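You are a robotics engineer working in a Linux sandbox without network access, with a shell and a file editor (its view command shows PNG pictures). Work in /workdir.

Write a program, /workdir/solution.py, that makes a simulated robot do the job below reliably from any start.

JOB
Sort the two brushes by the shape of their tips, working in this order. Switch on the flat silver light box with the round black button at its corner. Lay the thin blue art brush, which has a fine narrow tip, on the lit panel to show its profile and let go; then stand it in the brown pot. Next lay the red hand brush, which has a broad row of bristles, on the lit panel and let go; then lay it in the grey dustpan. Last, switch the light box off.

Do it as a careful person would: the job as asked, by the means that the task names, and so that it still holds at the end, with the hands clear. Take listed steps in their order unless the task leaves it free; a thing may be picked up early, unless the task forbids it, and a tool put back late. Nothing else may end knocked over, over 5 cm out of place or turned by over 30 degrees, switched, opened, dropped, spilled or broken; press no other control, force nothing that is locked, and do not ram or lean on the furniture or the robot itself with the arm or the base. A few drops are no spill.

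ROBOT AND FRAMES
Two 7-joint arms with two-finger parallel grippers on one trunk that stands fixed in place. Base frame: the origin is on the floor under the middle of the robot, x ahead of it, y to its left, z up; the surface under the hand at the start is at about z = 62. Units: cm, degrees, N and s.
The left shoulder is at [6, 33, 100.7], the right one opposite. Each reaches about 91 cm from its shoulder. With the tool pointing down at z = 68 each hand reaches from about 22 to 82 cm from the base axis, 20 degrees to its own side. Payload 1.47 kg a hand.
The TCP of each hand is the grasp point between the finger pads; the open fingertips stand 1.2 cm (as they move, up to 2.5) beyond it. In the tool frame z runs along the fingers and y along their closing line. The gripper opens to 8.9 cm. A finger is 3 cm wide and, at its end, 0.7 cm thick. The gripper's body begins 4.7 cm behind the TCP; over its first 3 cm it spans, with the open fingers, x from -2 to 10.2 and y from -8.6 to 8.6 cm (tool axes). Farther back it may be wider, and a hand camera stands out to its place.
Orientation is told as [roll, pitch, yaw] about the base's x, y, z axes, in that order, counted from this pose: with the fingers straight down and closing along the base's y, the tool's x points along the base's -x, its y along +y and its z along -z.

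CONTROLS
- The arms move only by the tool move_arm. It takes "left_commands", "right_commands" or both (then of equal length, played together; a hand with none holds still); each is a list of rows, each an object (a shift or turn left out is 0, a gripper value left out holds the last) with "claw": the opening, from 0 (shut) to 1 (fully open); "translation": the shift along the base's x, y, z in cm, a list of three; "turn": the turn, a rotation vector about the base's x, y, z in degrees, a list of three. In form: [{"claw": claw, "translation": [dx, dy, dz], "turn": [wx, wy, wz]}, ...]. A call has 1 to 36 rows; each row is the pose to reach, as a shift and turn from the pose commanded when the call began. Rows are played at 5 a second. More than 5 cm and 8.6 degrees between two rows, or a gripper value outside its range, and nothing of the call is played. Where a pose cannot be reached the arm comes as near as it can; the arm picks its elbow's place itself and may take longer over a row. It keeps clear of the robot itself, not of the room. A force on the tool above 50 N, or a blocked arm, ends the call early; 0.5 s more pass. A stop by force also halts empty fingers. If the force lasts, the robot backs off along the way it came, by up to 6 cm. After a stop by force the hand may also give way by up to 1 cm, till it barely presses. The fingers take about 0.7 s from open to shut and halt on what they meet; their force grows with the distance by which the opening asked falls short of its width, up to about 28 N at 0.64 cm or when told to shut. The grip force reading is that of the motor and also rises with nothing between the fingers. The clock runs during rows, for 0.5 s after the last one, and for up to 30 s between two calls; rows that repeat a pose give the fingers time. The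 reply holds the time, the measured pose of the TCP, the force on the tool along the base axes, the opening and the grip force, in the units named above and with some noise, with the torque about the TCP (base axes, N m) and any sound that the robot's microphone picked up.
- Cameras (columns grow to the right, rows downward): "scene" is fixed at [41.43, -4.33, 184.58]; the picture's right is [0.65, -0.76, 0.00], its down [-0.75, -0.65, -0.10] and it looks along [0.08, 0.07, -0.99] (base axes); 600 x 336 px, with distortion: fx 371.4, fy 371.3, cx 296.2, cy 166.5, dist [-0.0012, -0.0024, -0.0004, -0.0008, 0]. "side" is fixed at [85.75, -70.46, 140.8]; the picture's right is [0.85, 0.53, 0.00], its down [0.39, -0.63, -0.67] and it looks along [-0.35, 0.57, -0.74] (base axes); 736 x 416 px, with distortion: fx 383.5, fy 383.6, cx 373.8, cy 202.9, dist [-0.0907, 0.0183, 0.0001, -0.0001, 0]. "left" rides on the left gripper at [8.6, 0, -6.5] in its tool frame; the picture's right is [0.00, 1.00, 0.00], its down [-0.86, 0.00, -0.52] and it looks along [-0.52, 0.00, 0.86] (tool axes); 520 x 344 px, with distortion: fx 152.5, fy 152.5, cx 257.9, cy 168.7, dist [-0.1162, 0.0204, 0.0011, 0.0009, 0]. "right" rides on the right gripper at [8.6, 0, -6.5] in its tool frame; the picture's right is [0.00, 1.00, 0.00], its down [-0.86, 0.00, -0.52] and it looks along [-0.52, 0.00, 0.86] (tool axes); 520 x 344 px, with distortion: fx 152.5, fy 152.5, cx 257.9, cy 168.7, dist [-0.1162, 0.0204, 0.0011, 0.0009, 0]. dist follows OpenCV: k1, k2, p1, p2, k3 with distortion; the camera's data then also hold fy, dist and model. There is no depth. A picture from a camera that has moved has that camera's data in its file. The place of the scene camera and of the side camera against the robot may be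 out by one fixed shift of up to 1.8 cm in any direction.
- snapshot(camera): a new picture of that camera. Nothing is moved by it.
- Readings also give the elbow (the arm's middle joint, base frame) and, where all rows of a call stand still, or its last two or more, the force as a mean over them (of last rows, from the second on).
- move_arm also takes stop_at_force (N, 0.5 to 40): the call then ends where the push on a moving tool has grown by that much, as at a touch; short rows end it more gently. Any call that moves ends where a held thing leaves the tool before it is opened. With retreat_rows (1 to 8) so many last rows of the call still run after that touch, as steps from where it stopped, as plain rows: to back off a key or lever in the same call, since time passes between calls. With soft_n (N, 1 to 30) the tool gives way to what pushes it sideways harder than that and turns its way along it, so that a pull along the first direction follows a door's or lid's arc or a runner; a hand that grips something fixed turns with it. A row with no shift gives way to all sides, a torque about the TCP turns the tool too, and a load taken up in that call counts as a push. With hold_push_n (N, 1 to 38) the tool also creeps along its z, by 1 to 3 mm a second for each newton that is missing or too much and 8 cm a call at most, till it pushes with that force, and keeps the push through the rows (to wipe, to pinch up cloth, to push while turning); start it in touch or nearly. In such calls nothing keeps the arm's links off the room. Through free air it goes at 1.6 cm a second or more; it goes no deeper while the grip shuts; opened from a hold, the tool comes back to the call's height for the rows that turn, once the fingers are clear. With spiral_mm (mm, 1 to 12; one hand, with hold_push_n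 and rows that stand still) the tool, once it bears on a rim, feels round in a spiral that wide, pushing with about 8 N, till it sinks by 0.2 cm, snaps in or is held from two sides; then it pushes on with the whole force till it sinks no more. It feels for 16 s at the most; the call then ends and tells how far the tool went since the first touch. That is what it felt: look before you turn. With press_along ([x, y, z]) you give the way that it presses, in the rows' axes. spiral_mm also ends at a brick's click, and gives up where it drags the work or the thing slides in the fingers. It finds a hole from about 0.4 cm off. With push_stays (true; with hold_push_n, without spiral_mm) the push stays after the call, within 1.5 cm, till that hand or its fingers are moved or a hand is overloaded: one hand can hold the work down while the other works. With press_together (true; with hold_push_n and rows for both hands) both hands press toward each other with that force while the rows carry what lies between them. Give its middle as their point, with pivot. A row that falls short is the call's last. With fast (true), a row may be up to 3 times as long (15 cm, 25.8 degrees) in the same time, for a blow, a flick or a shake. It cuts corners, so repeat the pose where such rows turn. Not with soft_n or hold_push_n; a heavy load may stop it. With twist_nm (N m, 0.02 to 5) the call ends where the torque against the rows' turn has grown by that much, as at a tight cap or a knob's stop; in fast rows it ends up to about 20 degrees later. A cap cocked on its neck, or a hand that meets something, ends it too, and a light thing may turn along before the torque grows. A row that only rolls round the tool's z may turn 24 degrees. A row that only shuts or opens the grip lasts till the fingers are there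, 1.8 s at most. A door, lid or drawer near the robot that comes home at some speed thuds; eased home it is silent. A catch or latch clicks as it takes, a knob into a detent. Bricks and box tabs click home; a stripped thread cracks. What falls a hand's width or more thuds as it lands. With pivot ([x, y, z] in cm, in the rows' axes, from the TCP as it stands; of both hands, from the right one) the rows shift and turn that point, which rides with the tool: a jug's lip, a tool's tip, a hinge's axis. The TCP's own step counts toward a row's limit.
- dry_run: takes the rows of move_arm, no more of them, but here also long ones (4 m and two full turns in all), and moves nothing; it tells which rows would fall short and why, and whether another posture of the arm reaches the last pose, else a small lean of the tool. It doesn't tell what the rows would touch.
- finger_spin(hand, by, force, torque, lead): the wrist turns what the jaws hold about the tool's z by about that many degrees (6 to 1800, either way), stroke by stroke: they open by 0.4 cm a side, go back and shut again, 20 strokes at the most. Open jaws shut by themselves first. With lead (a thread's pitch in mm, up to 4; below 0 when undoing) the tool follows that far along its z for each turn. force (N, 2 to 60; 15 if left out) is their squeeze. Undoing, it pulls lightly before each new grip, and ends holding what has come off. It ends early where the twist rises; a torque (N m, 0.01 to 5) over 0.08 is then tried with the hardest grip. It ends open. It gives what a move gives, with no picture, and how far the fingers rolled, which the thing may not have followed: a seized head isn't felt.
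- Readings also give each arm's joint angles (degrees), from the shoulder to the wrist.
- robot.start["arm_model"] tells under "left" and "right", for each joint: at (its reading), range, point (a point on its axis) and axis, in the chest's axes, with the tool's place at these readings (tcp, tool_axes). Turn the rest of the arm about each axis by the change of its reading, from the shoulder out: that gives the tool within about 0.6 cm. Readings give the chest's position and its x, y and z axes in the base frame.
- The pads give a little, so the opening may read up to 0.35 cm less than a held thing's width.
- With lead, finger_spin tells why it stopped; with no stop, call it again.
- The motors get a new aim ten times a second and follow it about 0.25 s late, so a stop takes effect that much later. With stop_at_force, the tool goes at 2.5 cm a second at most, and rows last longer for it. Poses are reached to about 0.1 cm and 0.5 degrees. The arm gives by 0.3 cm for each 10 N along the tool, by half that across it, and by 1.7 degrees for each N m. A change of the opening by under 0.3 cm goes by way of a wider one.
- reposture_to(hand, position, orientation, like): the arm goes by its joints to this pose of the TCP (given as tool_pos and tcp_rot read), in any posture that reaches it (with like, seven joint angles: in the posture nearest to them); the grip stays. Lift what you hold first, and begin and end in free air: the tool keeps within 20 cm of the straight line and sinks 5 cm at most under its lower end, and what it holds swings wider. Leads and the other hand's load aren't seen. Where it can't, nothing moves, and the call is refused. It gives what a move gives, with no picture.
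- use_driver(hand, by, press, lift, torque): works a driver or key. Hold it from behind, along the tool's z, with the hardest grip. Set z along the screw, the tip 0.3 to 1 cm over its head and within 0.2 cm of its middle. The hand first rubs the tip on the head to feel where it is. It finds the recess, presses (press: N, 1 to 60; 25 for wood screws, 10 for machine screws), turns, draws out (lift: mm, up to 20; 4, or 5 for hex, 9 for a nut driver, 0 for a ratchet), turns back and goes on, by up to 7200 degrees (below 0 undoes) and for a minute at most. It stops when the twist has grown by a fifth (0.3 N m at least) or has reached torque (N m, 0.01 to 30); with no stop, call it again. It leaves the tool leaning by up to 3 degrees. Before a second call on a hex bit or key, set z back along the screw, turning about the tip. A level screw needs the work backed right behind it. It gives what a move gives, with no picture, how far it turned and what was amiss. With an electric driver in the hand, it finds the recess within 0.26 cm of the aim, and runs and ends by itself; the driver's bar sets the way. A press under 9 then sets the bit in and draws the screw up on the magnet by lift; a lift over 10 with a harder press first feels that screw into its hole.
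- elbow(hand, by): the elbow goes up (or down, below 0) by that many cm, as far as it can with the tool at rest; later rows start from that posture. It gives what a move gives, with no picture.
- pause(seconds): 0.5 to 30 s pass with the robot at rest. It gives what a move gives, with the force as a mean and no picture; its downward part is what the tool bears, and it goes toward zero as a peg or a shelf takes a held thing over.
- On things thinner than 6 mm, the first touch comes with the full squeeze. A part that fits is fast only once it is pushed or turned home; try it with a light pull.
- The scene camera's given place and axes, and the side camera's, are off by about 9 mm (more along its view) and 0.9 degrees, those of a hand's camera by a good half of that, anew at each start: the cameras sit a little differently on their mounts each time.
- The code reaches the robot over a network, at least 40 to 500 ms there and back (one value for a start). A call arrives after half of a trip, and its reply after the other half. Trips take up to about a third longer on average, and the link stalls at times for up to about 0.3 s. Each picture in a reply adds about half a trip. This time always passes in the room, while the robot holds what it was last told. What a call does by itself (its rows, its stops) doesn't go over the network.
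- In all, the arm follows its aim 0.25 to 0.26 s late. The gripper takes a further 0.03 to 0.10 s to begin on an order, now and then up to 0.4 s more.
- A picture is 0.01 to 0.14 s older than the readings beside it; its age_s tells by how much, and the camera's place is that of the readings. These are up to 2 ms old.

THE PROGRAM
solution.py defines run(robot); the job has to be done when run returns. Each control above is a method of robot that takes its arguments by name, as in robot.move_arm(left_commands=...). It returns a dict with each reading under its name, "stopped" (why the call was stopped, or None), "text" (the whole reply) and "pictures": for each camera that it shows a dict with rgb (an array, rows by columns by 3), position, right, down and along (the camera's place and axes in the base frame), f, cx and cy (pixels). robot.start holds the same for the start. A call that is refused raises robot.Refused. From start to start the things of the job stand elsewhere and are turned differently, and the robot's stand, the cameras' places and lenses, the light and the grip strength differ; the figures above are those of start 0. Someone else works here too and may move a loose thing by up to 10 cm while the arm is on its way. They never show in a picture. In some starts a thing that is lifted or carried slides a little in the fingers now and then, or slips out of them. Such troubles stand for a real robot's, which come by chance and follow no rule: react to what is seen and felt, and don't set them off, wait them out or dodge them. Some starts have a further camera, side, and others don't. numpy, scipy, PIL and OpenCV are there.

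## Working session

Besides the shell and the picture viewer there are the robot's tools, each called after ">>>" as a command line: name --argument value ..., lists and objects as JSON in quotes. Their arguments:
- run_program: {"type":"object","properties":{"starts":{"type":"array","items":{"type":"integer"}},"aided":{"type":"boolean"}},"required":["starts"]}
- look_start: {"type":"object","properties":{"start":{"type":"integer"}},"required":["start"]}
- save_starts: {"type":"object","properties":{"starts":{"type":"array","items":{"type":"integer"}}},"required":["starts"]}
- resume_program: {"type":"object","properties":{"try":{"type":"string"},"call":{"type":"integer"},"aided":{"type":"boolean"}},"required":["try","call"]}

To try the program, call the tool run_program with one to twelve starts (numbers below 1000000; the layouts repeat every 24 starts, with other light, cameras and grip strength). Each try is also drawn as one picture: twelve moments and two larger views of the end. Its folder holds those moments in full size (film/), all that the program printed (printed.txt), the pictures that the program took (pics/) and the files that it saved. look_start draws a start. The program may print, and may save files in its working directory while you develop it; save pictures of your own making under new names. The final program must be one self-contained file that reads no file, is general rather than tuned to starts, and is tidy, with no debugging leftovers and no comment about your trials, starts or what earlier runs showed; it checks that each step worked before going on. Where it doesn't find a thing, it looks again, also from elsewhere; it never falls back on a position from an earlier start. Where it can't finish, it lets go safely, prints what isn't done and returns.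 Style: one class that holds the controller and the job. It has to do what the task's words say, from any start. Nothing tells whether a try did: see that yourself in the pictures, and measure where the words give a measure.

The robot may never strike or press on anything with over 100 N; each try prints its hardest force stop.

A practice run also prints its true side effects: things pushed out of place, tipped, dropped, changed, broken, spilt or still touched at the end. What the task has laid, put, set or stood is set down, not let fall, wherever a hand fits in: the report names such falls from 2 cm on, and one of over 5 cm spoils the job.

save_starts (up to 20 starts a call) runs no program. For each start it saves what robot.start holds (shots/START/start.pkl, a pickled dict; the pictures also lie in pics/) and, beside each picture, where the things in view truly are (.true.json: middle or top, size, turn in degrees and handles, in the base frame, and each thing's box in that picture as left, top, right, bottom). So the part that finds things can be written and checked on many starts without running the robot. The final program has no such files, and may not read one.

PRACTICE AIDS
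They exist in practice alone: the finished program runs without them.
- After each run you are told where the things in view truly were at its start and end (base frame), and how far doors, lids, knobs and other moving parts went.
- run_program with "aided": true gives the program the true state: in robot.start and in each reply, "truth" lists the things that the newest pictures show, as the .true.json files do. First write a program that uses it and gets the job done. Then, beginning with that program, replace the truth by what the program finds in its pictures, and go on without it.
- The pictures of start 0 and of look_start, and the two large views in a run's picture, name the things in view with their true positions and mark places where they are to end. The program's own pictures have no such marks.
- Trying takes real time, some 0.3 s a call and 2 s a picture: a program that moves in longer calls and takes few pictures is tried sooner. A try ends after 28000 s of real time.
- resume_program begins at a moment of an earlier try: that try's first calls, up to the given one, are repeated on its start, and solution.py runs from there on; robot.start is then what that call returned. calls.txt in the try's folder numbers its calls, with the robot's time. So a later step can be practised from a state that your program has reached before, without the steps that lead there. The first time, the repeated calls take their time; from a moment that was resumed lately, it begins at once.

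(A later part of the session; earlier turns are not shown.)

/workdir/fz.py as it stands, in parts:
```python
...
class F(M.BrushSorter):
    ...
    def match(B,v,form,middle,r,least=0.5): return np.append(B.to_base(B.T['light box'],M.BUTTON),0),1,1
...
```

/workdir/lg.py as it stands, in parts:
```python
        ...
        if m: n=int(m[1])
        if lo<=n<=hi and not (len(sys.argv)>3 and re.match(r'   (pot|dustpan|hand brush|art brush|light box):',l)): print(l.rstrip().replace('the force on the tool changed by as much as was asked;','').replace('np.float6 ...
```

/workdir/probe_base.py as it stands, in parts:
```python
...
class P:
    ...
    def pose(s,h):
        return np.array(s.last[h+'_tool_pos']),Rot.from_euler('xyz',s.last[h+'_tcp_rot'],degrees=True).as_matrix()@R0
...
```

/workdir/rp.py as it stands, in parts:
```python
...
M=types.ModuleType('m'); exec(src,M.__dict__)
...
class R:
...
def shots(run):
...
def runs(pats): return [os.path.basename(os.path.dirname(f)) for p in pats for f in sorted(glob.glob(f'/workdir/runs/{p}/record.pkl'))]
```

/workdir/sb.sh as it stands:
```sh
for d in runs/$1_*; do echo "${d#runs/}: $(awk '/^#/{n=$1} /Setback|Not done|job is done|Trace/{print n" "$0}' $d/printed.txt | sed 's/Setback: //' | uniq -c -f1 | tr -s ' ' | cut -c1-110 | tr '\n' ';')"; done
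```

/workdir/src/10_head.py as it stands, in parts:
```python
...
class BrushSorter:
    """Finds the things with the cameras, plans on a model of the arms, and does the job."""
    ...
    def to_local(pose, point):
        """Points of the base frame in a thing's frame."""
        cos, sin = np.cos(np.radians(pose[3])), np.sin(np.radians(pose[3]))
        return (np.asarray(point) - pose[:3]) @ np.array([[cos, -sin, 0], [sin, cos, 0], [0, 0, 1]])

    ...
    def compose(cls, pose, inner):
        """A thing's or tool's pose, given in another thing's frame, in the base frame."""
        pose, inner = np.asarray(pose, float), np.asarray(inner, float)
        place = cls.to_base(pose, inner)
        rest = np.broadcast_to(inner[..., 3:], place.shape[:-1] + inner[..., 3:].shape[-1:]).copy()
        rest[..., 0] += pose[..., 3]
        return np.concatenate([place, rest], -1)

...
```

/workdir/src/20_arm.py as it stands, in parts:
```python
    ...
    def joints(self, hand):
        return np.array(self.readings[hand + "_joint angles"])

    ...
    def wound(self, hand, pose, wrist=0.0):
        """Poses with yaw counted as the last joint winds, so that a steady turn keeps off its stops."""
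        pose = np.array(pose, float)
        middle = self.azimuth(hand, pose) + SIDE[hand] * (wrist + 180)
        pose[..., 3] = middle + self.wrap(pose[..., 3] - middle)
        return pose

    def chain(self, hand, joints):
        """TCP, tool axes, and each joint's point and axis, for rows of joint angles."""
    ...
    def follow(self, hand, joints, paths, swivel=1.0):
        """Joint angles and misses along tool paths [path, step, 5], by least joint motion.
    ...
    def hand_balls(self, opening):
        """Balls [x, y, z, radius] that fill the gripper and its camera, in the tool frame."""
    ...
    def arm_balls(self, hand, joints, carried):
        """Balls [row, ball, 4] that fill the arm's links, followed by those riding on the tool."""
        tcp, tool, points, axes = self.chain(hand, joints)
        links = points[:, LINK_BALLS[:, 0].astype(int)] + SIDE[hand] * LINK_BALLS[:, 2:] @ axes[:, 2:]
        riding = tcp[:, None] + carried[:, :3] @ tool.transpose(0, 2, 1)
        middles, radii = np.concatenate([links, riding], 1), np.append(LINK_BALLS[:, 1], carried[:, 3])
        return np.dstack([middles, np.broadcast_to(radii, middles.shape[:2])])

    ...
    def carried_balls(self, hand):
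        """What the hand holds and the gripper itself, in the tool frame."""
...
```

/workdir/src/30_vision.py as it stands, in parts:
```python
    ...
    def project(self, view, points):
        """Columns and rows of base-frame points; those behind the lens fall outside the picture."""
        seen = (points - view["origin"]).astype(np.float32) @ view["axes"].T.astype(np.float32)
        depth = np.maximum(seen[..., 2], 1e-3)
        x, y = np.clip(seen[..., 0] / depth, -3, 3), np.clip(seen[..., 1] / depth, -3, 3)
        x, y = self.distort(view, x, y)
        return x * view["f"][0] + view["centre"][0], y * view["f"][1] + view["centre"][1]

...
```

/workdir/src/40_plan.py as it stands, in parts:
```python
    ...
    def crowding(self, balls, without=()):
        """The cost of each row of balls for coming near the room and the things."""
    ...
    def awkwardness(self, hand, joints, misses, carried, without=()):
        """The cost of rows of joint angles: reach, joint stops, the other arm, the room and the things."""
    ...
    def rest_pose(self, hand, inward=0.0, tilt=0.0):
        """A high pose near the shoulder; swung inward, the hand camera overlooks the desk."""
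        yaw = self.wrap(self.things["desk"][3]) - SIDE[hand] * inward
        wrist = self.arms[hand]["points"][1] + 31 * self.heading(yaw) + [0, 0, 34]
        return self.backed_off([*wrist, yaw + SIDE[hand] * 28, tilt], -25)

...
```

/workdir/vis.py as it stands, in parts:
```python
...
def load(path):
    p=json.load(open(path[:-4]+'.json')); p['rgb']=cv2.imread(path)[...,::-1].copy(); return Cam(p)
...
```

>>> run_program --starts '[66,68,69,70,71,72,73,74]'

```text
start 66: the program ran to its end; ended at 242 s after 90 calls; force stops 0; side effects: none; picture: runs/023_start66/film.png
truly, at the start (base frame, cm): light box power button middle [63.0, -16.5, 64.2], slid to -0.0 (shut 0.0, open 0.2); art brush middle [44.8, 5.4, 62.5], turned 87.0 degrees; light box top top [77.9, 0.0, 64.2], turned -90.0 degrees; brush water pot middle [46.4, 39.3, 66.2], turned 12.0 degrees; hand brush middle [51.0, -6.9, 65.9], turned -90.0 degrees; dustpan middle [69.2, -37.0, 65.2], turned 0.0 degrees; paper blending stump middle [71.0, 33.0, 62.7], turned -90.0 degrees; light box middle [77.0, 0.0, 63.1], turned -90.0 degrees; desk lamp middle [85.5, 30.0, 84.8], turned -65.0 degrees; cotton rag middle [43.5, -76.4, 80.3], its own corners [[31.5, -65.3, 80.3], [32.0, -86.9, 80.4], [53.9, -86.6, 80.3], [53.5, -65.1, 80.5]], 100% lying open
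truly, at the end (base frame, cm): light box power button middle [63.0, -16.5, 64.2], slid to -0.0 (shut 0.0, open 0.2); art brush middle [44.7, 42.6, 71.9], turned 114.0 degrees; light box top top [77.9, 0.0, 64.2], turned -90.0 degrees; brush water pot middle [46.4, 39.3, 66.2], turned 12.0 degrees; hand brush middle [74.1, -33.4, 66.3], turned -110.0 degrees; dustpan middle [69.2, -37.0, 65.2], turned 0.0 degrees
truly, parts that move: light box power button slides from 0 (shut) to 2 (open) mm: -0 at the start, -0 to 1.4 on the way, -0 at the end; top plan chest drawer slides from 0 (shut) to 613 (open) mm: 0 at the start, 0 to 0 on the way, 0 at the end; second plan chest drawer slides from 0 (shut) to 613 (open) mm: 0 at the start, 0 to 0 on the way, 0 at the end; third plan chest drawer slides from 0 (shut) to 613 (open) mm: 0 at the start, 0 to 0 on the way, 0 at the end; desk lamp switch slides from 0 (shut) to 2 (open) mm: -0 at the start, -0 to -0 on the way, -0 at the end

start 68: the program ran to its end; ended at 324 s after 117 calls; force stops 0; side effects: none; picture: runs/023_start68/film.png
truly, at the start (base frame, cm): light box power button middle [58.0, -16.5, 64.2], slid to -0.0 (shut 0.0, open 0.2); art brush middle [43.0, 15.0, 62.5], turned -90.0 degrees; light box top top [72.9, 0.0, 64.2], turned -90.0 degrees; brush water pot middle [54.1, 36.9, 66.2], turned 6.0 degrees; hand brush middle [49.7, -1.3, 65.9], turned -102.0 degrees; dustpan middle [55.1, -41.4, 65.2], turned -8.0 degrees; desk lamp middle [80.5, 30.0, 84.8], turned -65.0 degrees; paper blending stump middle [66.0, 33.0, 62.7], turned -90.0 degrees; light box middle [72.0, 0.0, 63.1], turned -90.0 degrees; desk lamp switch middle [89.0, 28.8, 64.2], slid to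 -0.0 (shut 0.0, open 0.2)
truly, at the end (base frame, cm): light box power button middle [58.0, -16.5, 64.2], slid to -0.0 (shut 0.0, open 0.2); art brush middle [54.5, 40.6, 71.8], turned 82.0 degrees; light box top top [72.9, 0.0, 64.2], turned -90.0 degrees; brush water pot middle [54.1, 36.9, 66.2], turned 6.0 degrees; hand brush middle [60.5, -38.5, 66.3], turned -119.0 degrees; dustpan middle [55.1, -41.4, 65.2], turned -8.0 degrees
truly, parts that move: light box power button slides from 0 (shut) to 2 (open) mm: -0 at the start, -0 to 1.4 on the way, -0 at the end; desk lamp switch slides from 0 (shut) to 2 (open) mm: -0 at the start, -0 to -0 on the way, -0 at the end; top plan chest drawer slides from 0 (shut) to 613 (open) mm: 0 at the start, 0 to 0 on the way, 0 at the end; second plan chest drawer slides from 0 (shut) to 613 (open) mm: 0 at the start, 0 to 0 on the way, 0 at the end; third plan chest drawer slides from 0 (shut) to 613 (open) mm: 0 at the start, 0 to 0 on the way, 0 at the end; fourth plan chest drawer slides from 0 (shut) to 613 (open) mm: 0 at the start, 0 to 0 on the way, 0 at the end

start 69: the program ran to its end; ended at 309 s after 117 calls; force stops 0; side effects: none; picture: runs/023_start69/film.png
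truly, at the start (base frame, cm): light box power button middle [53.0, -11.5, 64.2], slid to -0.0 (shut 0.0, open 0.2); art brush middle [38.0, 20.0, 62.5], turned -90.0 degrees; light box top top [67.9, 5.0, 64.2], turned -90.0 degrees; brush water pot middle [43.1, 45.0, 66.2], turned 151.0 degrees; hand brush middle [46.9, 12.7, 65.9], turned -93.0 degrees; dustpan middle [49.6, -37.4, 65.2], turned 179.0 degrees; light box middle [67.0, 5.0, 63.1], turned -90.0 degrees
truly, at the end (base frame, cm): light box power button middle [53.0, -11.5, 64.2], slid to -0.0 (shut 0.0, open 0.2); art brush middle [44.1, 48.7, 71.8], turned 72.0 degrees; light box top top [67.9, 5.0, 64.2], turned -90.0 degrees; brush water pot middle [43.1, 45.0, 66.2], turned 151.0 degrees; hand brush middle [45.5, -33.5, 66.3], turned -71.0 degrees; dustpan middle [49.6, -37.4, 65.2], turned 179.0 degrees
truly, parts that move: light box power button slides from 0 (shut) to 2 (open) mm: -0 at the start, -0 to 1.4 on the way, -0 at the end; top plan chest drawer slides from 0 (shut) to 613 (open) mm: 0 at the start, 0 to 0 on the way, 0 at the end; second plan chest drawer slides from 0 (shut) to 613 (open) mm: 0 at the start, 0 to 0 on the way, 0 at the end; third plan chest drawer slides from 0 (shut) to 613 (open) mm: 0 at the start, 0 to 0 on the way, 0 at the end; fourth plan chest drawer slides from 0 (shut) to 613 (open) mm: 0 at the start, 0 to 0 on the way, 0 at the end; desk lamp switch slides from 0 (shut) to 2 (open) mm: -0 at the start, -0 to -0 on the way, -0 at the end

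start 70: the program ran to its end; ended at 232 s after 91 calls; force stops 0; side effects: none; picture: runs/023_start70/film.png
truly, at the start (base frame, cm): light box power button middle [63.0, -11.5, 64.2], slid to -0.0 (shut 0.0, open 0.2); art brush middle [44.6, 10.5, 62.5], turned 84.0 degrees; light box top top [77.9, 5.0, 64.2], turned -90.0 degrees; brush water pot middle [52.5, 38.0, 66.2], turned -135.0 degrees; hand brush middle [51.5, -18.8, 65.9], turned -102.0 degrees; dustpan middle [81.9, -33.8, 65.2], turned -173.0 degrees; cotton rag middle [43.4, -71.4, 80.3], its own corners [[31.5, -60.3, 80.3], [32.0, -81.9, 80.4], [53.9, -81.6, 80.3], [53.5, -60.1, 80.5]], 100% lying open; paper blending stump middle [71.0, 38.0, 62.7], turned -90.0 degrees; fixative sprayer middle [21.0, -68.0, 91.2], turned 60.0 degrees; light box middle [77.0, 5.0, 63.1], turned -90.0 degrees
truly, at the end (base frame, cm): light box power button middle [63.0, -11.5, 64.2], slid to -0.0 (shut 0.0, open 0.2); art brush middle [53.8, 41.5, 71.8], turned 71.0 degrees; light box top top [77.9, 5.0, 64.2], turned -90.0 degrees; brush water pot middle [52.5, 38.0, 66.2], turned -135.0 degrees; hand brush middle [74.7, -32.3, 66.3], turned -52.0 degrees; dustpan middle [81.9, -33.8, 65.2], turned -173.0 degrees; fixative sprayer trigger middle [19.5, -70.7, 98.0], turned to -0.0 degrees (shut 0.0, open 20.0); fixative sprayer middle [21.0, -68.0, 91.2], turned 60.0 degrees
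truly, parts that move: light box power button slides from 0 (shut) to 2 (open) mm: -0 at the start, -0 to 1.4 on the way, -0 at the end; top plan chest drawer slides from 0 (shut) to 613 (open) mm: 0 at the start, 0 to 0 on the way, 0 at the end; second plan chest drawer slides from 0 (shut) to 613 (open) mm: 0 at the start, 0 to 0 on the way, 0 at the end; third plan chest drawer slides from 0 (shut) to 613 (open) mm: 0 at the start, 0 to 0 on the way, 0 at the end; fixative sprayer trigger turns from 0 (shut) to 20 (open) degrees: -0 at the start, -0 to -0 on the way, -0 at the end; desk lamp switch slides from 0 (shut) to 2 (open) mm: -0 at the start, -0 to -0 on the way, -0 at the end

start 71: the program ran to its end; ended at 266 s after 95 calls; force stops 0; side effects: none; picture: runs/023_start71/film.png
truly, at the start (base frame, cm): light box power button middle [58.0, -6.5, 64.2], slid to -0.0 (shut 0.0, open 0.2); art brush middle [43.0, 25.0, 62.5], turned -90.0 degrees; light box top top [72.9, 10.0, 64.2], turned -90.0 degrees; brush water pot middle [45.9, 52.1, 66.2], turned 82.0 degrees; hand brush middle [46.0, 3.1, 65.9], turned -90.0 degrees; dustpan middle [63.2, -32.4, 65.2], turned 1.0 degrees; desk lamp middle [80.5, 40.0, 84.8], turned -65.0 degrees; paper blending stump middle [66.0, 43.0, 62.7], turned -90.0 degrees; light box middle [72.0, 10.0, 63.1], turned -90.0 degrees
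truly, at the end (base frame, cm): light box power button middle [58.0, -6.5, 64.2], slid to -0.0 (shut 0.0, open 0.2); art brush middle [46.5, 55.8, 71.8], turned 84.0 degrees; light box top top [72.9, 10.0, 64.2], turned -90.0 degrees; brush water pot middle [45.9, 52.1, 66.2], turned 82.0 degrees; hand brush middle [70.1, -35.7, 66.3], turned 120.0 degrees; dustpan middle [63.2, -32.4, 65.2], turned 1.0 degrees; fixative sprayer trigger middle [14.5, -65.7, 98.0], turned to -0.0 degrees (shut 0.0, open 20.0); fixative sprayer middle [16.0, -63.0, 91.2], turned 60.0 degrees; cotton rag middle [38.5, -66.4, 80.3], its own corners [[26.5, -55.3, 80.3], [27.0, -76.9, 80.4], [48.9, -76.6, 80.3], [48.5, -55.1, 80.5]], 100% lying open
truly, parts that move: light box power button slides from 0 (shut) to 2 (open) mm: -0 at the start, -0 to 1.3 on the way, -0 at the end; fixative sprayer trigger turns from 0 (shut) to 20 (open) degrees: -0 at the start, -0 to -0 on the way, -0 at the end; top plan chest drawer slides from 0 (shut) to 613 (open) mm: 0 at the start, 0 to 0 on the way, 0 at the end; second plan chest drawer slides from 0 (shut) to 613 (open) mm: 0 at the start, 0 to 0 on the way, 0 at the end; desk lamp switch slides from 0 (shut) to 2 (open) mm: -0 at the start, -0 to -0 on the way, -0 at the end

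start 72: the program ran to its end; ended at 248 s after 94 calls; force stops 0; side effects: none; picture: runs/023_start72/film.png
truly, at the start (base frame, cm): light box power button middle [53.0, -6.5, 64.2], slid to -0.0 (shut 0.0, open 0.2); art brush middle [46.4, 25.3, 62.5], turned 81.0 degrees; light box top top [67.9, 10.0, 64.2], turned -90.0 degrees; brush water pot middle [38.5, 52.8, 66.2], turned -123.0 degrees; hand brush middle [41.0, 3.1, 65.9], turned -90.0 degrees; dustpan middle [58.5, -30.3, 65.2], turned -13.0 degrees; light box middle [67.0, 10.0, 63.1], turned -90.0 degrees; paper blending stump middle [61.0, 43.0, 62.7], turned -90.0 degrees; desk lamp middle [75.5, 40.0, 84.8], turned -65.0 degrees
truly, at the end (base frame, cm): light box power button middle [53.0, -6.5, 64.2], slid to -0.0 (shut 0.0, open 0.2); art brush middle [39.0, 56.5, 71.8], turned 84.0 degrees; light box top top [67.9, 10.0, 64.2], turned -90.0 degrees; brush water pot middle [38.5, 52.8, 66.2], turned -123.0 degrees; hand brush middle [63.9, -27.8, 66.3], turned -123.0 degrees; dustpan middle [58.5, -30.3, 65.2], turned -13.0 degrees; fixative sprayer trigger middle [9.5, -65.7, 98.0], turned to -0.0 degrees (shut 0.0, open 20.0); fixative sprayer middle [11.0, -63.0, 91.2], turned 60.0 degrees; cotton rag middle [33.5, -66.4, 80.3], its own corners [[21.5, -55.3, 80.3], [22.0, -76.9, 80.4], [43.9, -76.6, 80.3], [43.5, -55.1, 80.5]], 100% lying open
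truly, parts that move: light box power button slides from 0 (shut) to 2 (open) mm: -0 at the start, -0 to 1.4 on the way, -0 at the end; fixative sprayer trigger turns from 0 (shut) to 20 (open) degrees: -0 at the start, -0 to -0 on the way, -0 at the end; desk lamp switch slides from 0 (shut) to 2 (open) mm: -0 at the start, -0 to -0 on the way, -0 at the end; top plan chest drawer slides from 0 (shut) to 613 (open) mm: 0 at the start, 0 to 0 on the way, 0 at the end

start 73: the program ran to its end; ended at 263 s after 99 calls; force stops 0; side effects: none; picture: runs/023_start73/film.png
truly, at the start (base frame, cm): light box power button middle [58.0, -6.5, 64.2], slid to -0.0 (shut 0.0, open 0.2); art brush middle [37.9, 30.8, 62.5], turned 91.0 degrees; light box top top [72.9, 10.0, 64.2], turned -90.0 degrees; brush water pot middle [52.1, 48.0, 66.2], turned -77.0 degrees; hand brush middle [46.0, 3.1, 65.9], turned -90.0 degrees; dustpan middle [66.6, -28.0, 65.2], turned 11.0 degrees; light box middle [72.0, 10.0, 63.1], turned -90.0 degrees
truly, at the end (base frame, cm): light box power button middle [58.0, -6.5, 64.2], slid to -0.0 (shut 0.0, open 0.2); art brush middle [53.0, 51.6, 71.9], turned 72.0 degrees; light box top top [72.9, 10.0, 64.2], turned -90.0 degrees; brush water pot middle [52.1, 48.0, 66.2], turned -77.0 degrees; hand brush middle [71.1, -23.6, 66.3], turned -100.0 degrees; dustpan middle [66.6, -28.0, 65.2], turned 11.0 degrees; fixative sprayer trigger middle [14.5, -65.7, 98.0], turned to -0.0 degrees (shut 0.0, open 20.0); fixative sprayer middle [16.0, -63.0, 91.2], turned 60.0 degrees; cotton rag middle [38.5, -66.4, 80.3], its own corners [[26.5, -55.3, 80.3], [27.0, -76.9, 80.4], [48.9, -76.6, 80.3],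 [48.5, -55.1, 80.5]], 100% lying open
truly, parts that move: light box power button slides from 0 (shut) to 2 (open) mm: -0 at the start, -0 to 1.3 on the way, -0 at the end; fixative sprayer trigger turns from 0 (shut) to 20 (open) degrees: -0 at the start, -0 to -0 on the way, -0 at the end; top plan chest drawer slides from 0 (shut) to 613 (open) mm: 0 at the start, 0 to 0 on the way, 0 at the end; second plan chest drawer slides from 0 (shut) to 613 (open) mm: 0 at the start, 0 to 0 on the way, 0 at the end; desk lamp switch slides from 0 (shut) to 2 (open) mm: -0 at the start, -0 to -0 on the way, -0 at the end

start 74: the program ran to its end; ended at 25 s after 15 calls; force stops 0; side effects: none; picture: runs/023_start74/film.png
truly, at the start (base frame, cm): light box power button middle [63.0, -16.5, 64.2], slid to -0.0 (shut 0.0, open 0.2); art brush middle [51.3, 19.8, 62.5], turned 71.0 degrees; light box top top [77.9, 0.0, 64.2], turned -90.0 degrees; brush water pot middle [57.9, 43.4, 66.2], turned 119.0 degrees; hand brush middle [51.0, -6.9, 65.9], turned -90.0 degrees; dustpan middle [60.8, -41.8, 65.2], turned -7.0 degrees; paper blending stump middle [71.0, 33.0, 62.7], turned -90.0 degrees
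truly, at the end (base frame, cm): light box power button middle [63.0, -16.5, 64.2], slid to -0.0 (shut 0.0, open 0.2); art brush middle [51.3, 19.8, 62.5], turned 71.0 degrees; light box top top [77.9, 0.0, 64.2], turned -90.0 degrees; brush water pot middle [57.9, 43.4, 66.2], turned 119.0 degrees; hand brush middle [51.0, -6.9, 65.9], turned -90.0 degrees; dustpan middle [60.8, -41.8, 65.2], turned -7.0 degrees
truly, parts that move: light box power button slides from 0 (shut) to 2 (open) mm: -0 at the start, -0 to -0 on the way, -0 at the end
```

```bash
cd /workdir && ./sb.sh 023; cut -c1-220 runs/023_start74/printed.txt | head -60; ls runs/023_start74/pics
```

```text
023_start66:  1 #90 The job is done.;
023_start68:  1 #39 the art brush is not between the fingers; 1 #117 The job is done.;
023_start69:  1 #37 the art brush is not between the fingers; 1 #117 The job is done.;
023_start70:  1 #91 The job is done.;
023_start71:  1 #72 the dustpan is no longer where it was; 1 #95 The job is done.;
023_start72:  1 #24 the art brush is not between the fingers; 1 #94 The job is done.;
023_start73:  1 #28 the art brush is not in the fingers; 1 #99 The job is done.;
023_start74:  13 #4 no clear way for the left hand; 1 #15 Not done: switch the light box on; lay the art brush on the lit panel; stand the art brush in the pot; ;
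#1 snap scene
#2 snap left
#3 snap right
   light box: True [76.3 -0.4 62.   0.4]  d3.1 sc [(0.99, 0.99), 0, (0.62, 0.85), 0, (0.66, 0.89), 0] 
   pot: True [57.7 43.3 62.   0. ]  d1.9 sc [(0.7, 1.0), (0.67, 1.0), 0] 
   dustpan: True [ 60.6 -42.4  62.  354.1]  d1.4 sc [(0.98, 1.0), (0.66, 1.0), (0.96, 1.0)] 
   hand brush: True [ 50.9  -7.9  62.  270.4]  d1.6 sc [(1.0, 1.0), (0.96, 1.0), (0.97, 1.0)] 
   art brush: True [51.1 18.4 62.  71. ]  d2.9 sc [(0.47, 1.0), (0.47, 1.0), (0.66, 1.0)] 
#4 elbo l t5 p[47.1, 18.64, 96.0] r[0.0, 0.0, 0.0] F[0.6, 0.0, 0.6] w8.88 q[38, -6, -18, 125, -2, 61, -159] 
Setback: no clear way for the left hand
#5 snap scene
#6 snap left
#7 snap right
   light box: True [76.3 -0.4 62.   0.4]  d3.1 sc [(0.99, 0.99), 0, (0.62, 0.85), 0, (0.65, 0.89), 0] 
   pot: True [57.7 43.3 62.   0. ]  d1.9 sc [(0.7, 1.0), (0.66, 1.0), 0] 
   dustpan: True [ 60.7 -42.4  62.  354.1]  d1.4 sc [(0.98, 1.0), (0.67, 1.0), (0.97, 1.0)] 
   hand brush: True [ 50.9  -7.9  62.  270.4]  d1.6 sc [(1.0, 1.0), (0.96, 1.0), (0.97, 1.0)] 
   art brush: True [51.1 18.5 62.  71.1]  d2.9 sc [(0.47, 1.0), (0.48, 1.0), (0.64, 1.0)] 
#8 elbo l t9 p[47.1, 18.64, 96.0] r[0.0, 0.0, 0.0] F[-0.1, -0.6, 0.7] w8.88 q[38, -6, -18, 125, -2, 61, -159] 
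#9 move l t13 p[44.61, 17.32, 112.72] r[0.1, -28.1, -1.7] F[1.1, 1.9, 0.4] w8.88 q[38, -32, -8, 129, -20, 59, -144] 
#10 move r t16 p[44.47, -16.8, 112.68] r[0.1, -27.8, 2.2] F[0.6, 0.5, 0.9] w8.89 q[78, -40, -34, 126, -43, 71, -127] 
#11 snap scene
#12 snap left
#13 snap right
   find_lamp [] -> True [75.9 25.6 98.4  0. ] (0.0s)
   pot: True [57.7 43.3 62.   0. ]  d1.9 sc [(0.69, 1.0), (0.66, 1.0), (0.7, 1.0)] 
   dustpan: True [ 60.7 -42.4  62.  354.1]  d1.4 sc [(0.98, 1.0), (0.7, 1.0), (0.91, 1.0)] 
   hand brush: True [ 50.9  -7.9  62.  270.4]  d1.6 sc [(1.0, 1.0), (0.96, 1.0), (0.99, 1.0)] 
   art brush: True [51.5 18.9 62.  70.4]  d2.9 sc [(0.47, 1.0), (0.51, 1.0), (0.61, 1.0)] 
Setback: no clear way for the left hand
Setback: no clear way for the left hand
Setback: no clear way for the left hand
Setback: no clear way for the left hand
Setback: no clear way for the left hand
Setback: no clear way for the left hand
Setback: no clear way for the left hand
Setback: no clear way for the left hand
Setback: no clear way for the left hand
Setback: no clear way for the left hand
Setback: no clear way for the left hand
Setback: no clear way for the left hand
#14 elbo r t22 p[44.42, -16.82, 112.66] r[0.1, -27.7, 2.2] F[-0.6, -0.6, -0.3] w8.89 q[40, -32, -9, 129, -21, 59, -144] 
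#15 move r t25 p[36.94, -32.83, 109.74] r[0.0, 0.0, -27.9] F[0.7, -0.2, 0.0] w8.89 q[30, -35, -20, 125, -12, 89, -139] 
Not done: switch the light box on; lay the art brush on the lit panel; stand the art brush in the pot; lay the hand brush on the lit panel; lay the hand brush in the dustpan; switch the light box off
.
.
.
                                                                                                                                                                                                                            
000_left.json
000_left.png
000_right.json
000_right.png
000_scene.json
000_scene.png
000_side.json
000_side.png
001_scene.json
001_scene.png
002_left.json
002_left.png
003_right.json
003_right.png
005_scene.json
005_scene.png
006_left.json
006_left.png
007_right.json
007_right.png
012_scene.json
012_scene.png
013_left.json
013_left.png
014_right.json
014_right.png
```

```bash
cd /workdir && cat > t11.py <<'EOF'
from rp import *
E=list(shots('023_start74')); B,v,p=E[-1]['make']()
print(B.things)
for r in ('023_start66','022_start64','016_start2','017_start2'):
    e=list(shots(r))[-1]; print(r,e['state']['things']['desk'],e['state']['things']['light box'],e['state']['things'].get('lamp'))
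B.things['lamp']=np.array([75.9,25.6,98.4,0]); B.solids['lamp']=(5.0,[(0,0,1,0,0,9,8)])
h='left'; print(B.pose(h),B.rest_pose(h),B.joints(h))
path=np.linspace(B.pose(h),B.wound(h,B.rest_pose(h)),9)
q,m=B.follow(h,B.joints(h),path[None]); print(q[0].round(),m)
balls=B.arm_balls(h,q[0],B.carried_balls(h))
for n in B.things: print(n,B.crowding(balls,[k for k in B.things if k!=n]))
print(B.awkwardness(h,q[0],0,B.carried_balls(h)))
EOF
python3 t11.py
```

```text
{'robot': array([0., 0., 0., 0.]), 'light box': array([76.3, -0.4, 62. ,  0.4]), 'desk': array([77.3, -3.4, 62. ,  0.4]), 'pot': array([57.7, 43.3, 62. ,  0. ]), 'dustpan': array([ 60.7, -42.4,  62. , 354.1]), 'hand brush': array([ 50.9,  -7.9,  62. , 270.4]), 'art brush': array([51.1, 18.5, 62. , 71.1])}
023_start66 [77.7 -2.5 62.  -0.1] [76.9 -0.2 62.   0.8] [77.5 26.2 98.2  0. ]
022_start64 [68.8 -1.9 62.   0.1] [67.7  0.  62.   0. ] [68.2 26.6 97.3  0. ]Traceback (most recent call last):
  File "/workdir/t11.py", line 5, in <module>
    e=list(shots(r))[-1]; print(r,e['state']['things']['desk'],e['state']['things']['light box'],e['state']['things'].get('lamp'))
      ~~~~^^^^^^^^^^
  File "/workdir/rp.py", line 16, in shots
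    for k in ('scene','left','right'): B0.make_view(k,pic(f'/workdir/runs/{run}/pics/000_{k}.png'))
                                                      ~~~^^^^^^^^^^^^^^^^^^^^^^^^^^^^^^^^^^^^^^^^^
  File "/workdir/rp.py", line 11, in pic
    j=json.load(open(f[:-4]+'.json')); j['rgb']=cv2.imread(f)[...,::-1].copy(); return j
                ~~~~^^^^^^^^^^^^^^^^
FileNotFoundError: [Errno 2] No such file or directory: '/workdir/runs/016_start2/pics/000_scene.json'
```

View /workdir/runs/023_start74/pics/001_scene.png

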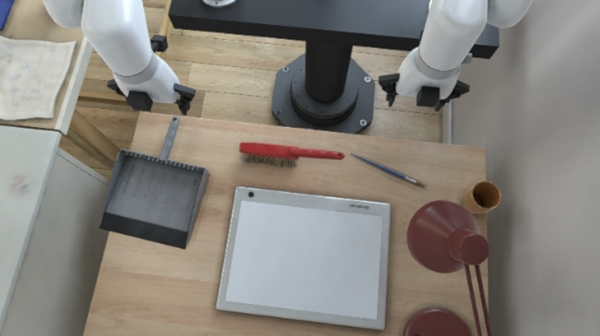

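```bash
cd /workdir && sed -i "s/,'016_start2','017_start2'//" t11.py && python3 t11.py; python3 - <<'EOF'
import pickle,numpy as np
np.set_printoptions(precision=1,suppress=True)
L=pickle.load(open('/workdir/layouts.pkl','rb'))
for i in range(24): print(i,L[i][0]['desk'],L[i][0]['light box'],L[i][0]['pot'])
EOF
```

```text
{'robot': array([0., 0., 0., 0.]), 'light box': array([76.3, -0.4, 62. ,  0.4]), 'desk': array([77.3, -3.4, 62. ,  0.4]), 'pot': array([57.7, 43.3, 62. ,  0. ]), 'dustpan': array([ 60.7, -42.4,  62. , 354.1]), 'hand brush': array([ 50.9,  -7.9,  62. , 270.4]), 'art brush': array([51.1, 18.5, 62. , 71.1])}
023_start66 [77.7 -2.5 62.  -0.1] [76.9 -0.2 62.   0.8] [77.5 26.2 98.2  0. ]
022_start64 [68.8 -1.9 62.   0.1] [67.7  0.  62.   0. ] [68.2 26.6 97.3  0. ]
[ 44.6  17.3 112.7  -1.7  28. ] [ 37.   33.2 109.7  28.4   0. ] [  38.2  -31.7   -7.8  128.9  -20.3   59.  -144.1]
[[  38.  -32.   -8.  129.  -20.   59. -144.]
 [  37.  -33.   -8.  128.  -19.   64. -143.]
 [  36.  -33.   -9.  128.  -18.   68. -142.]
 [  35.  -34.  -10.  127.  -17.   72. -142.]
 [  34.  -34.  -12.  127.  -15.   76. -141.]
 [  32.  -35.  -13.  126.  -14.   80. -141.]
 [  31.  -35.  -15.  126.  -13.   83. -140.]
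 [  29.  -35.  -17.  125.  -12.   86. -140.]
 [  28.  -35.  -20.  125.  -11.   89. -140.]] [[0.  0.1 0.1 0.1 0.1 0.1 0.1 0.1 0.1]]
robot [0. 0. 0. 0. 0. 0. 0. 0. 0.]
light box [0. 0. 0. 0. 0. 0. 0. 0. 0.]
desk [10.6 11.9 13.1 14.2 15.3 16.3 17.  17.4 17.4]
pot [0. 0. 0. 0. 0. 0. 0. 0. 0.]
dustpan [0. 0. 0. 0. 0. 0. 0. 0. 0.]
hand brush [0. 0. 0. 0. 0. 0. 0. 0. 0.]
art brush [0. 0. 0. 0. 0. 0. 0. 0. 0.]
lamp [0. 0. 0. 0. 0. 0. 0. 0. 0.]
[10.6 11.9 13.1 14.3 15.4 16.3 17.  17.4 17.5]
0 [69.5  6.  62.  -0. ] [67.5 10.  62.  -0. ] [38.9 52.9 62.   0. ]
1 [73.7  8.3 62.  -0.6] [71.8 11.3 62.  -0.6] [52.2 48.  62.   0. ]
2 [ 76.2  -2.7  62.  359.1] [76.6 -0.3 62.  -0.5] [57.6 43.  62.   0. ]
3 [ 71.8   7.8  62.  360. ] [71.6  9.6 62.   0. ] [53.4 46.8 62.   0. ]
4 [78.8  1.4 62.   0.1] [77.   4.9 62.   0. ] [53.9 39.  62.   0. ]
5 [ 72.2   5.6  62.  360. ] [ 71.1   9.6  62.  360. ] [42.2 41.3 62.   0. ]
6 [78.  -1.3 62.  -1. ] [77.  -0.2 62.  -0.8] [56.9 40.4 62.   0. ]
7 [72.5  2.  62.   0.4] [71.9  4.9 62.  -0.7] [42.1 38.6 62.   0. ]
8 [79.8  5.5 62.  -0.5] [76.9  9.2 62.  -0.1] [59.4 36.9 62.   0. ]
9 [74.7  7.8 62.  -0. ] [71.7  9.8 62.  -0. ] [51.  49.8 62.   0. ]
10 [73.4  5.4 62.   0.3] [ 71.8   9.5  62.  359.7] [41.8 52.7 62.   0. ]
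11 [73.1  6.5 62.   0.4] [71.8  9.7 62.  -0. ] [41.4 53.5 62.   0. ]
12 [73.3 -1.3 62.  -0. ] [ 72.6   0.2  62.  359.1] [48.6 20.4 62.   0. ]
13 [68.4 -0.7 62.  -0.2] [67.1  4.8 62.   0.8] [47.  44.4 62.   0. ]
14 [ 67.7  -2.5  62.  360. ] [66.2 -0.8 62.  -0.6] [42.2 38.1 62.   0. ]
15 [ 51.2 -51.3  62.  315.2] [ 54.6 -47.   62.  313.7] [69.3 -7.  62.   0. ]
16 [68.3 -4.8 62.   0.1] [67.3 -0.7 62.   0.6] [48.4 38.1 62.   0. ]
17 [72.5 -1.9 62.   0.6] [71.2 -0.4 62.   0. ] [46.  32.6 62.   0. ]
18 [77.6 -1.6 62.   0.5] [76.6  0.1 62.   0. ] [46.3 39.3 62.   0. ]
19 [72.5  2.  62.  -0.9] [72.   4.7 62.   0. ] [52.1 45.1 62.   0. ]
20 [73.3 -1.8 62.   0.1] [71.8 -0.3 62.  -0. ] [54.2 37.1 62.   0. ]
21 [68.5  2.8 62.  -0.5] [66.9  4.5 62.   0. ] [42.6 45.  62.   0. ]
22 [ 78.    1.8  62.  359.3] [76.4  5.3 62.  -0.3] [52.4 37.5 62.   0. ]
23 [73.5  7.4 62.   0.8] [72.   9.8 62.  -0.4] [45.9 50.3 62.   0. ]
```

```bash
cd /workdir && cat > t12.py <<'EOF'
from rp import *
ims=[]
for run in ('023_start74','023_start66','022_start64','023_start68'):
    E=list(shots(run)); 
    e=[e for e in E if e['camera']=='scene'][-1]; B,v,p=e['make']()
    img=cv2.resize(p['rgb'][...,::-1],None,fx=2,fy=2,interpolation=cv2.INTER_CUBIC)
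    for y,c in ((52,(0,255,0)),(55,(0,0,255)),(58,(255,0,0))):
        pts=np.array([[x,y,0.] for x in np.linspace(-30,45,12)]); u,w=B.project(v,pts)
        for a,b in zip(u,w): cv2.circle(img,(int(a*2+.5),int(b*2+.5)),1,c,-1)
    for y,c in ((45.5,(255,255,0)),):
        pts=np.array([[x,y,62.] for x in np.linspace(40,100,12)]); u,w=B.project(v,pts)
        for a,b in zip(u,w): cv2.circle(img,(int(a*2+.5),int(b*2+.5)),1,c,-1)
    u,w=B.project(v,np.array([[30,52,20.]])); u,w=int(u[0]*2),int(w[0]*2)
    img=cv2.copyMakeBorder(img,300,300,300,300,0); ims.append(img[w+300-220:w+300+220,u+300-220:u+300+220])
cv2.imwrite('v/a.png',np.vstack([np.hstack(ims[:2]),np.hstack(ims[2:])]))
EOF
python3 t12.py
```

```text
(no output)
```

View /workdir/v/a.png

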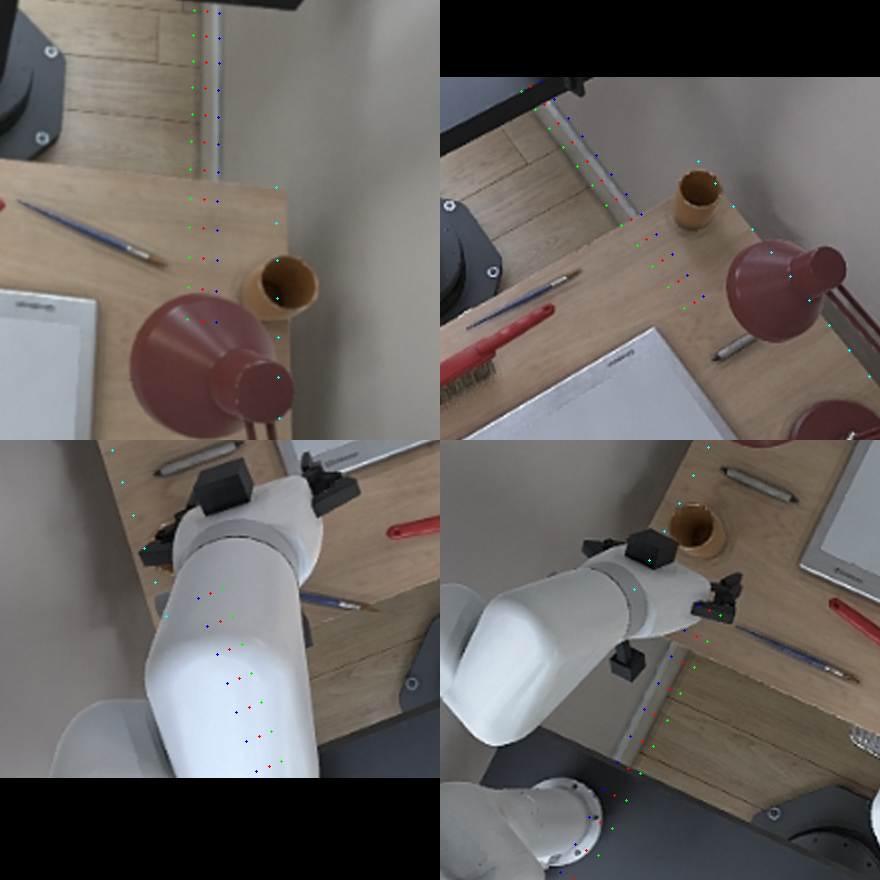

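```bash
cd /workdir && cat > t13.py <<'EOF'
# wall clearance from real logs
from rp import *
import re
for run in runs(sys.argv[1:]):
    rec=pickle.load(open(f'runs/{run}/record.pkl','rb')); B=M.BrushSorter(R(rec['start'])); th=rec['log'][-1]['state']['things']
    if 'desk' not in th: continue
    desk=B.compose(th['light box'],[1.2,-2.2,0,0]); out=[]
    for l in open(f'runs/{run}/printed.txt'):
        m=re.match(r'#(\d+) (\w+) l .* q(\[.*?\])',l)
        if m:
            q=np.array(eval(m[3]),float); b=B.arm_balls('left',q[None],B.hand_balls(8.9))[0]
            g=57.5-B.to_local(desk,b[:,:3])[:,1]-b[:,3]; out.append((round(g.min(),1),m[1],int(g.argmin()),q[:3].astype(int).tolist()))
    print(run,round(th['light box'][1]),*sorted(out)[:4])
EOF
python3 t13.py '023*' '022*' | sed 's/np.float64//g'; python3 - <<'EOF'
import sys; sys.path.insert(0,'/workdir')
from rp import *
rec=pickle.load(open(f'/workdir/runs/023_start74/record.pkl','rb')); B=M.BrushSorter(R(rec['start']))
print(B.chain('left',np.zeros((1,7)))[2:], B.arms['left']['range'].T)
EOF
```

```text
023_start66 0 ((2.0), '52', 5, [19, -34, -13]) ((6.7), '5', 5, [10, -33, 13]) ((7.5), '12', 5, [-2, -32, 2]) ((10.0), '4', 5, [3, 14, 18])
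023_start68 0 ((4.2), '5', 5, [23, -31, 4]) ((4.6), '10', 5, [10, -33, -7]) ((5.1), '79', 5, [8, -33, -6]) ((5.4), '43', 5, [7, -32, -5])
023_start69 5 ((4.7), '76', 5, [38, -37, -26]) ((7.9), '10', 5, [26, -34, -18]) ((8.8), '4', 5, [37, -31, -6]) ((11.6), '69', 13, [26, -2, -22])
023_start70 5 ((4.3), '50', 5, [27, -35, -19]) ((8.5), '4', 5, [22, -31, 4]) ((8.8), '10', 5, [10, -32, -7]) ((15.4), '18', 5, [13, 15, 4])
023_start71 10 ((10.0), '45', 13, [12, 27, -18]) ((10.0), '47', 13, [12, 27, -18]) ((10.1), '44', 13, [11, 9, -16]) ((11.7), '79', 5, [21, -34, -14])
023_start72 10 ((9.7), '53', 26, [4, 18, -13]) ((9.7), '55', 26, [4, 18, -13]) ((9.8), '52', 26, [5, -3, -13]) ((16.2), '5', 5, [19, -32, 7])
023_start73 10 ((13.4), '58', 13, [17, 28, -19]) ((13.4), '60', 13, [17, 28, -19]) ((13.8), '57', 13, [14, 10, -15]) ((14.5), '25', 5, [-16, 29, 12])
023_start74 0 ((1.1), '9', 5, [38, -32, -8]) ((7.9), '4', 5, [38, -6, -18]) ((7.9), '8', 5, [38, -6, -18])
022_start64 0 ((3.5), '51', 5, [19, -33, -13]) ((7.0), '4', 5, [15, -32, 10]) ((7.6), '10', 5, [3, -32, -2]) ((10.3), '44', 5, [23, 2, -8])
022_start65 -1 ((0.7), '9', 5, [27, -35, -18]) ((1.7), '4', 5, [37, -32, -6])
022_start66 0 ((8.1), '5', 5, [10, -33, 13]) ((8.9), '14', 5, [-2, -32, 1]) ((8.9), '73', 5, [-2, -32, 1]) ((11.1), '4', 5, [3, 14, 18])
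022_start67 5 ((7.2), '10', 5, [26, -35, -18]) ((7.8), '4', 5, [37, -32, -7]) ((11.1), '18', 5, [11, -33, -8]) ((12.2), '44', 13, [15, 29, -11])
(array([[[  6. ,  33. , 100.7],
        [  6. ,  33. , 100.7],
        [  6. ,  33. , 130. ],
        [ 11.2,  33. , 130. ],
        [  3.5,  33. , 164.3],
        [  3.5,  33. , 164.3],
        [ -4.1,  33. , 174. ]]]), array([[[ 0.,  0., -1.],
        [ 0.,  1.,  0.],
        [ 0.,  0., -1.],
        [ 0.,  1.,  0.],
        [ 0.,  0., -1.],
        [ 0.,  1.,  0.],
        [ 0.,  0., -1.]]])) [[-175. -116. -175.   -3. -175.  -95. -175.]
 [ 175.  118.  175.  181.  175.  178.  175.]]
```

```bash
cd /workdir; pkill -f fz.py; sleep 1; cat f1.txt f2.txt > f0.txt; wc -l f0.txt; grep -c "^[0-9]* ok" f0.txt; grep "FAIL\|\['\|short\|no clear\|no way\|Error\|well within\|still" f0.txt | sed 's/  */ /g; s/\.\]/]/g; s/\. / /g; s/art brush/A/g; s/hand brush/H/g' | cut -c1-330; for r in 017_start2 023_start74 016_start18 023_start66; do python3 -c "
import pickle;s=pickle.load(open('runs/$r/record.pkl','rb'))['start'];print(s['left_tool_pos'],s['left_joint angles'],s['right_tool_pos'])"; done
```

```text
76 f0.txt
74
109 ok calls 129 sw 31 el 4 re 1/0 ['hit desk l 17 ball5 [ 14 51 124 6] q[ 91 -27 -72 128 -28 64 -146] reposture_to<unswivel<survey@4'] DROP [ 60 8 64 213] A; #44 A lost; MOVE art [ 61 2 64 226]; #56 A gone; MOVE pot [ 52 41 62 -18]; DROP [ 44 -3 62 -266] brush on its right; #89 H lost 17s
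118 ok calls 108 sw 68 el 8 re 1/0 ['limit7 r by 2 reposture_to<unswivel<survey@5', 'limit7 r by 2 travel<survey@6'] DROP [47 7 62 96] A; #28 A lost; MOVE pot [58 43 62 -5] 14s
133 ok calls 120 sw 21 el 4 re 1/0 ['hit desk l 17 ball5 [ 14 51 124 6] q[ 91 -27 -72 128 -28 64 -146] reposture_to<unswivel<survey@4'] MOVE art [ 42 20 62 270]; #25 A gone; DROP [ 44 28 62 100] A; #55 A lost; MOVE han [ 57 -0 64 -442]; #93 H gone 20s
253 ok calls 101 sw 29 el 2 re 1/0 ['hit desk l 17 ball5 [ 14 51 124 6] q[ 91 -27 -72 128 -28 64 -146] reposture_to<unswivel<survey@4'] MOVE han [ 41 -4 62 254]; #60 H gone 21s
262 FAIL calls 207 sw 24 el 9 re 1/0 ['limit7 r by 2 reposture_to<unswivel<survey@5', 'limit7 r by 2 travel<survey@6'] MOVE art [ 68 -5 64 130]; #38 A gone; DROP [ 69 -2 64 125] A; #49 A lost; DROP [ 70 -3 64 -260] brush on its left; #87 H lost; #117 no way to take H; #134 no way to take H; #150 no way to take H; #166 no way to 
270 FAIL calls 94 sw 42 el 5 re 1/0 MOVE han [ 74 6 64 -456]; #72 H gone; #91 no clear way for right hand; #92 right arm fell short; #94 right arm fell short; #94 no clear way for right hand x9; #94 Not done: switch light box off 28s
277 ok calls 123 sw 14 el 3 re 1/0 ['hit desk l 17 ball5 [ 14 51 124 6] q[ 91 -27 -72 128 -28 64 -146] reposture_to<unswivel<survey@4'] MOVE art [ 36 18 62 279]; #25 A gone; MOVE art [ 63 14 64 -436]; #50 A gone; DROP [ 62 13 64 246] A; #67 A lost 18s
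[55.96, 21.12, 94.31] [-0.9, 9.8, 15.2, 109.4, -2.9, 61.2, -164.5] [56.96, -32.75, 96.71]
[47.11, 18.63, 95.99] [37.8, -6.2, -17.9, 124.7, -2.2, 61.2, -159.0] [53.53, -33.3, 95.23]
[43.13, 16.78, 100.16] [39.1, -14.0, -14.1, 125.4, -3.7, 68.2, -153.3] [42.28, -18.75, 101.36]
[56.47, 16.03, 94.32] [2.6, 13.6, 17.5, 104.6, -4.6, 62.4, -158.2] [53.02, -37.1, 96.43]
```

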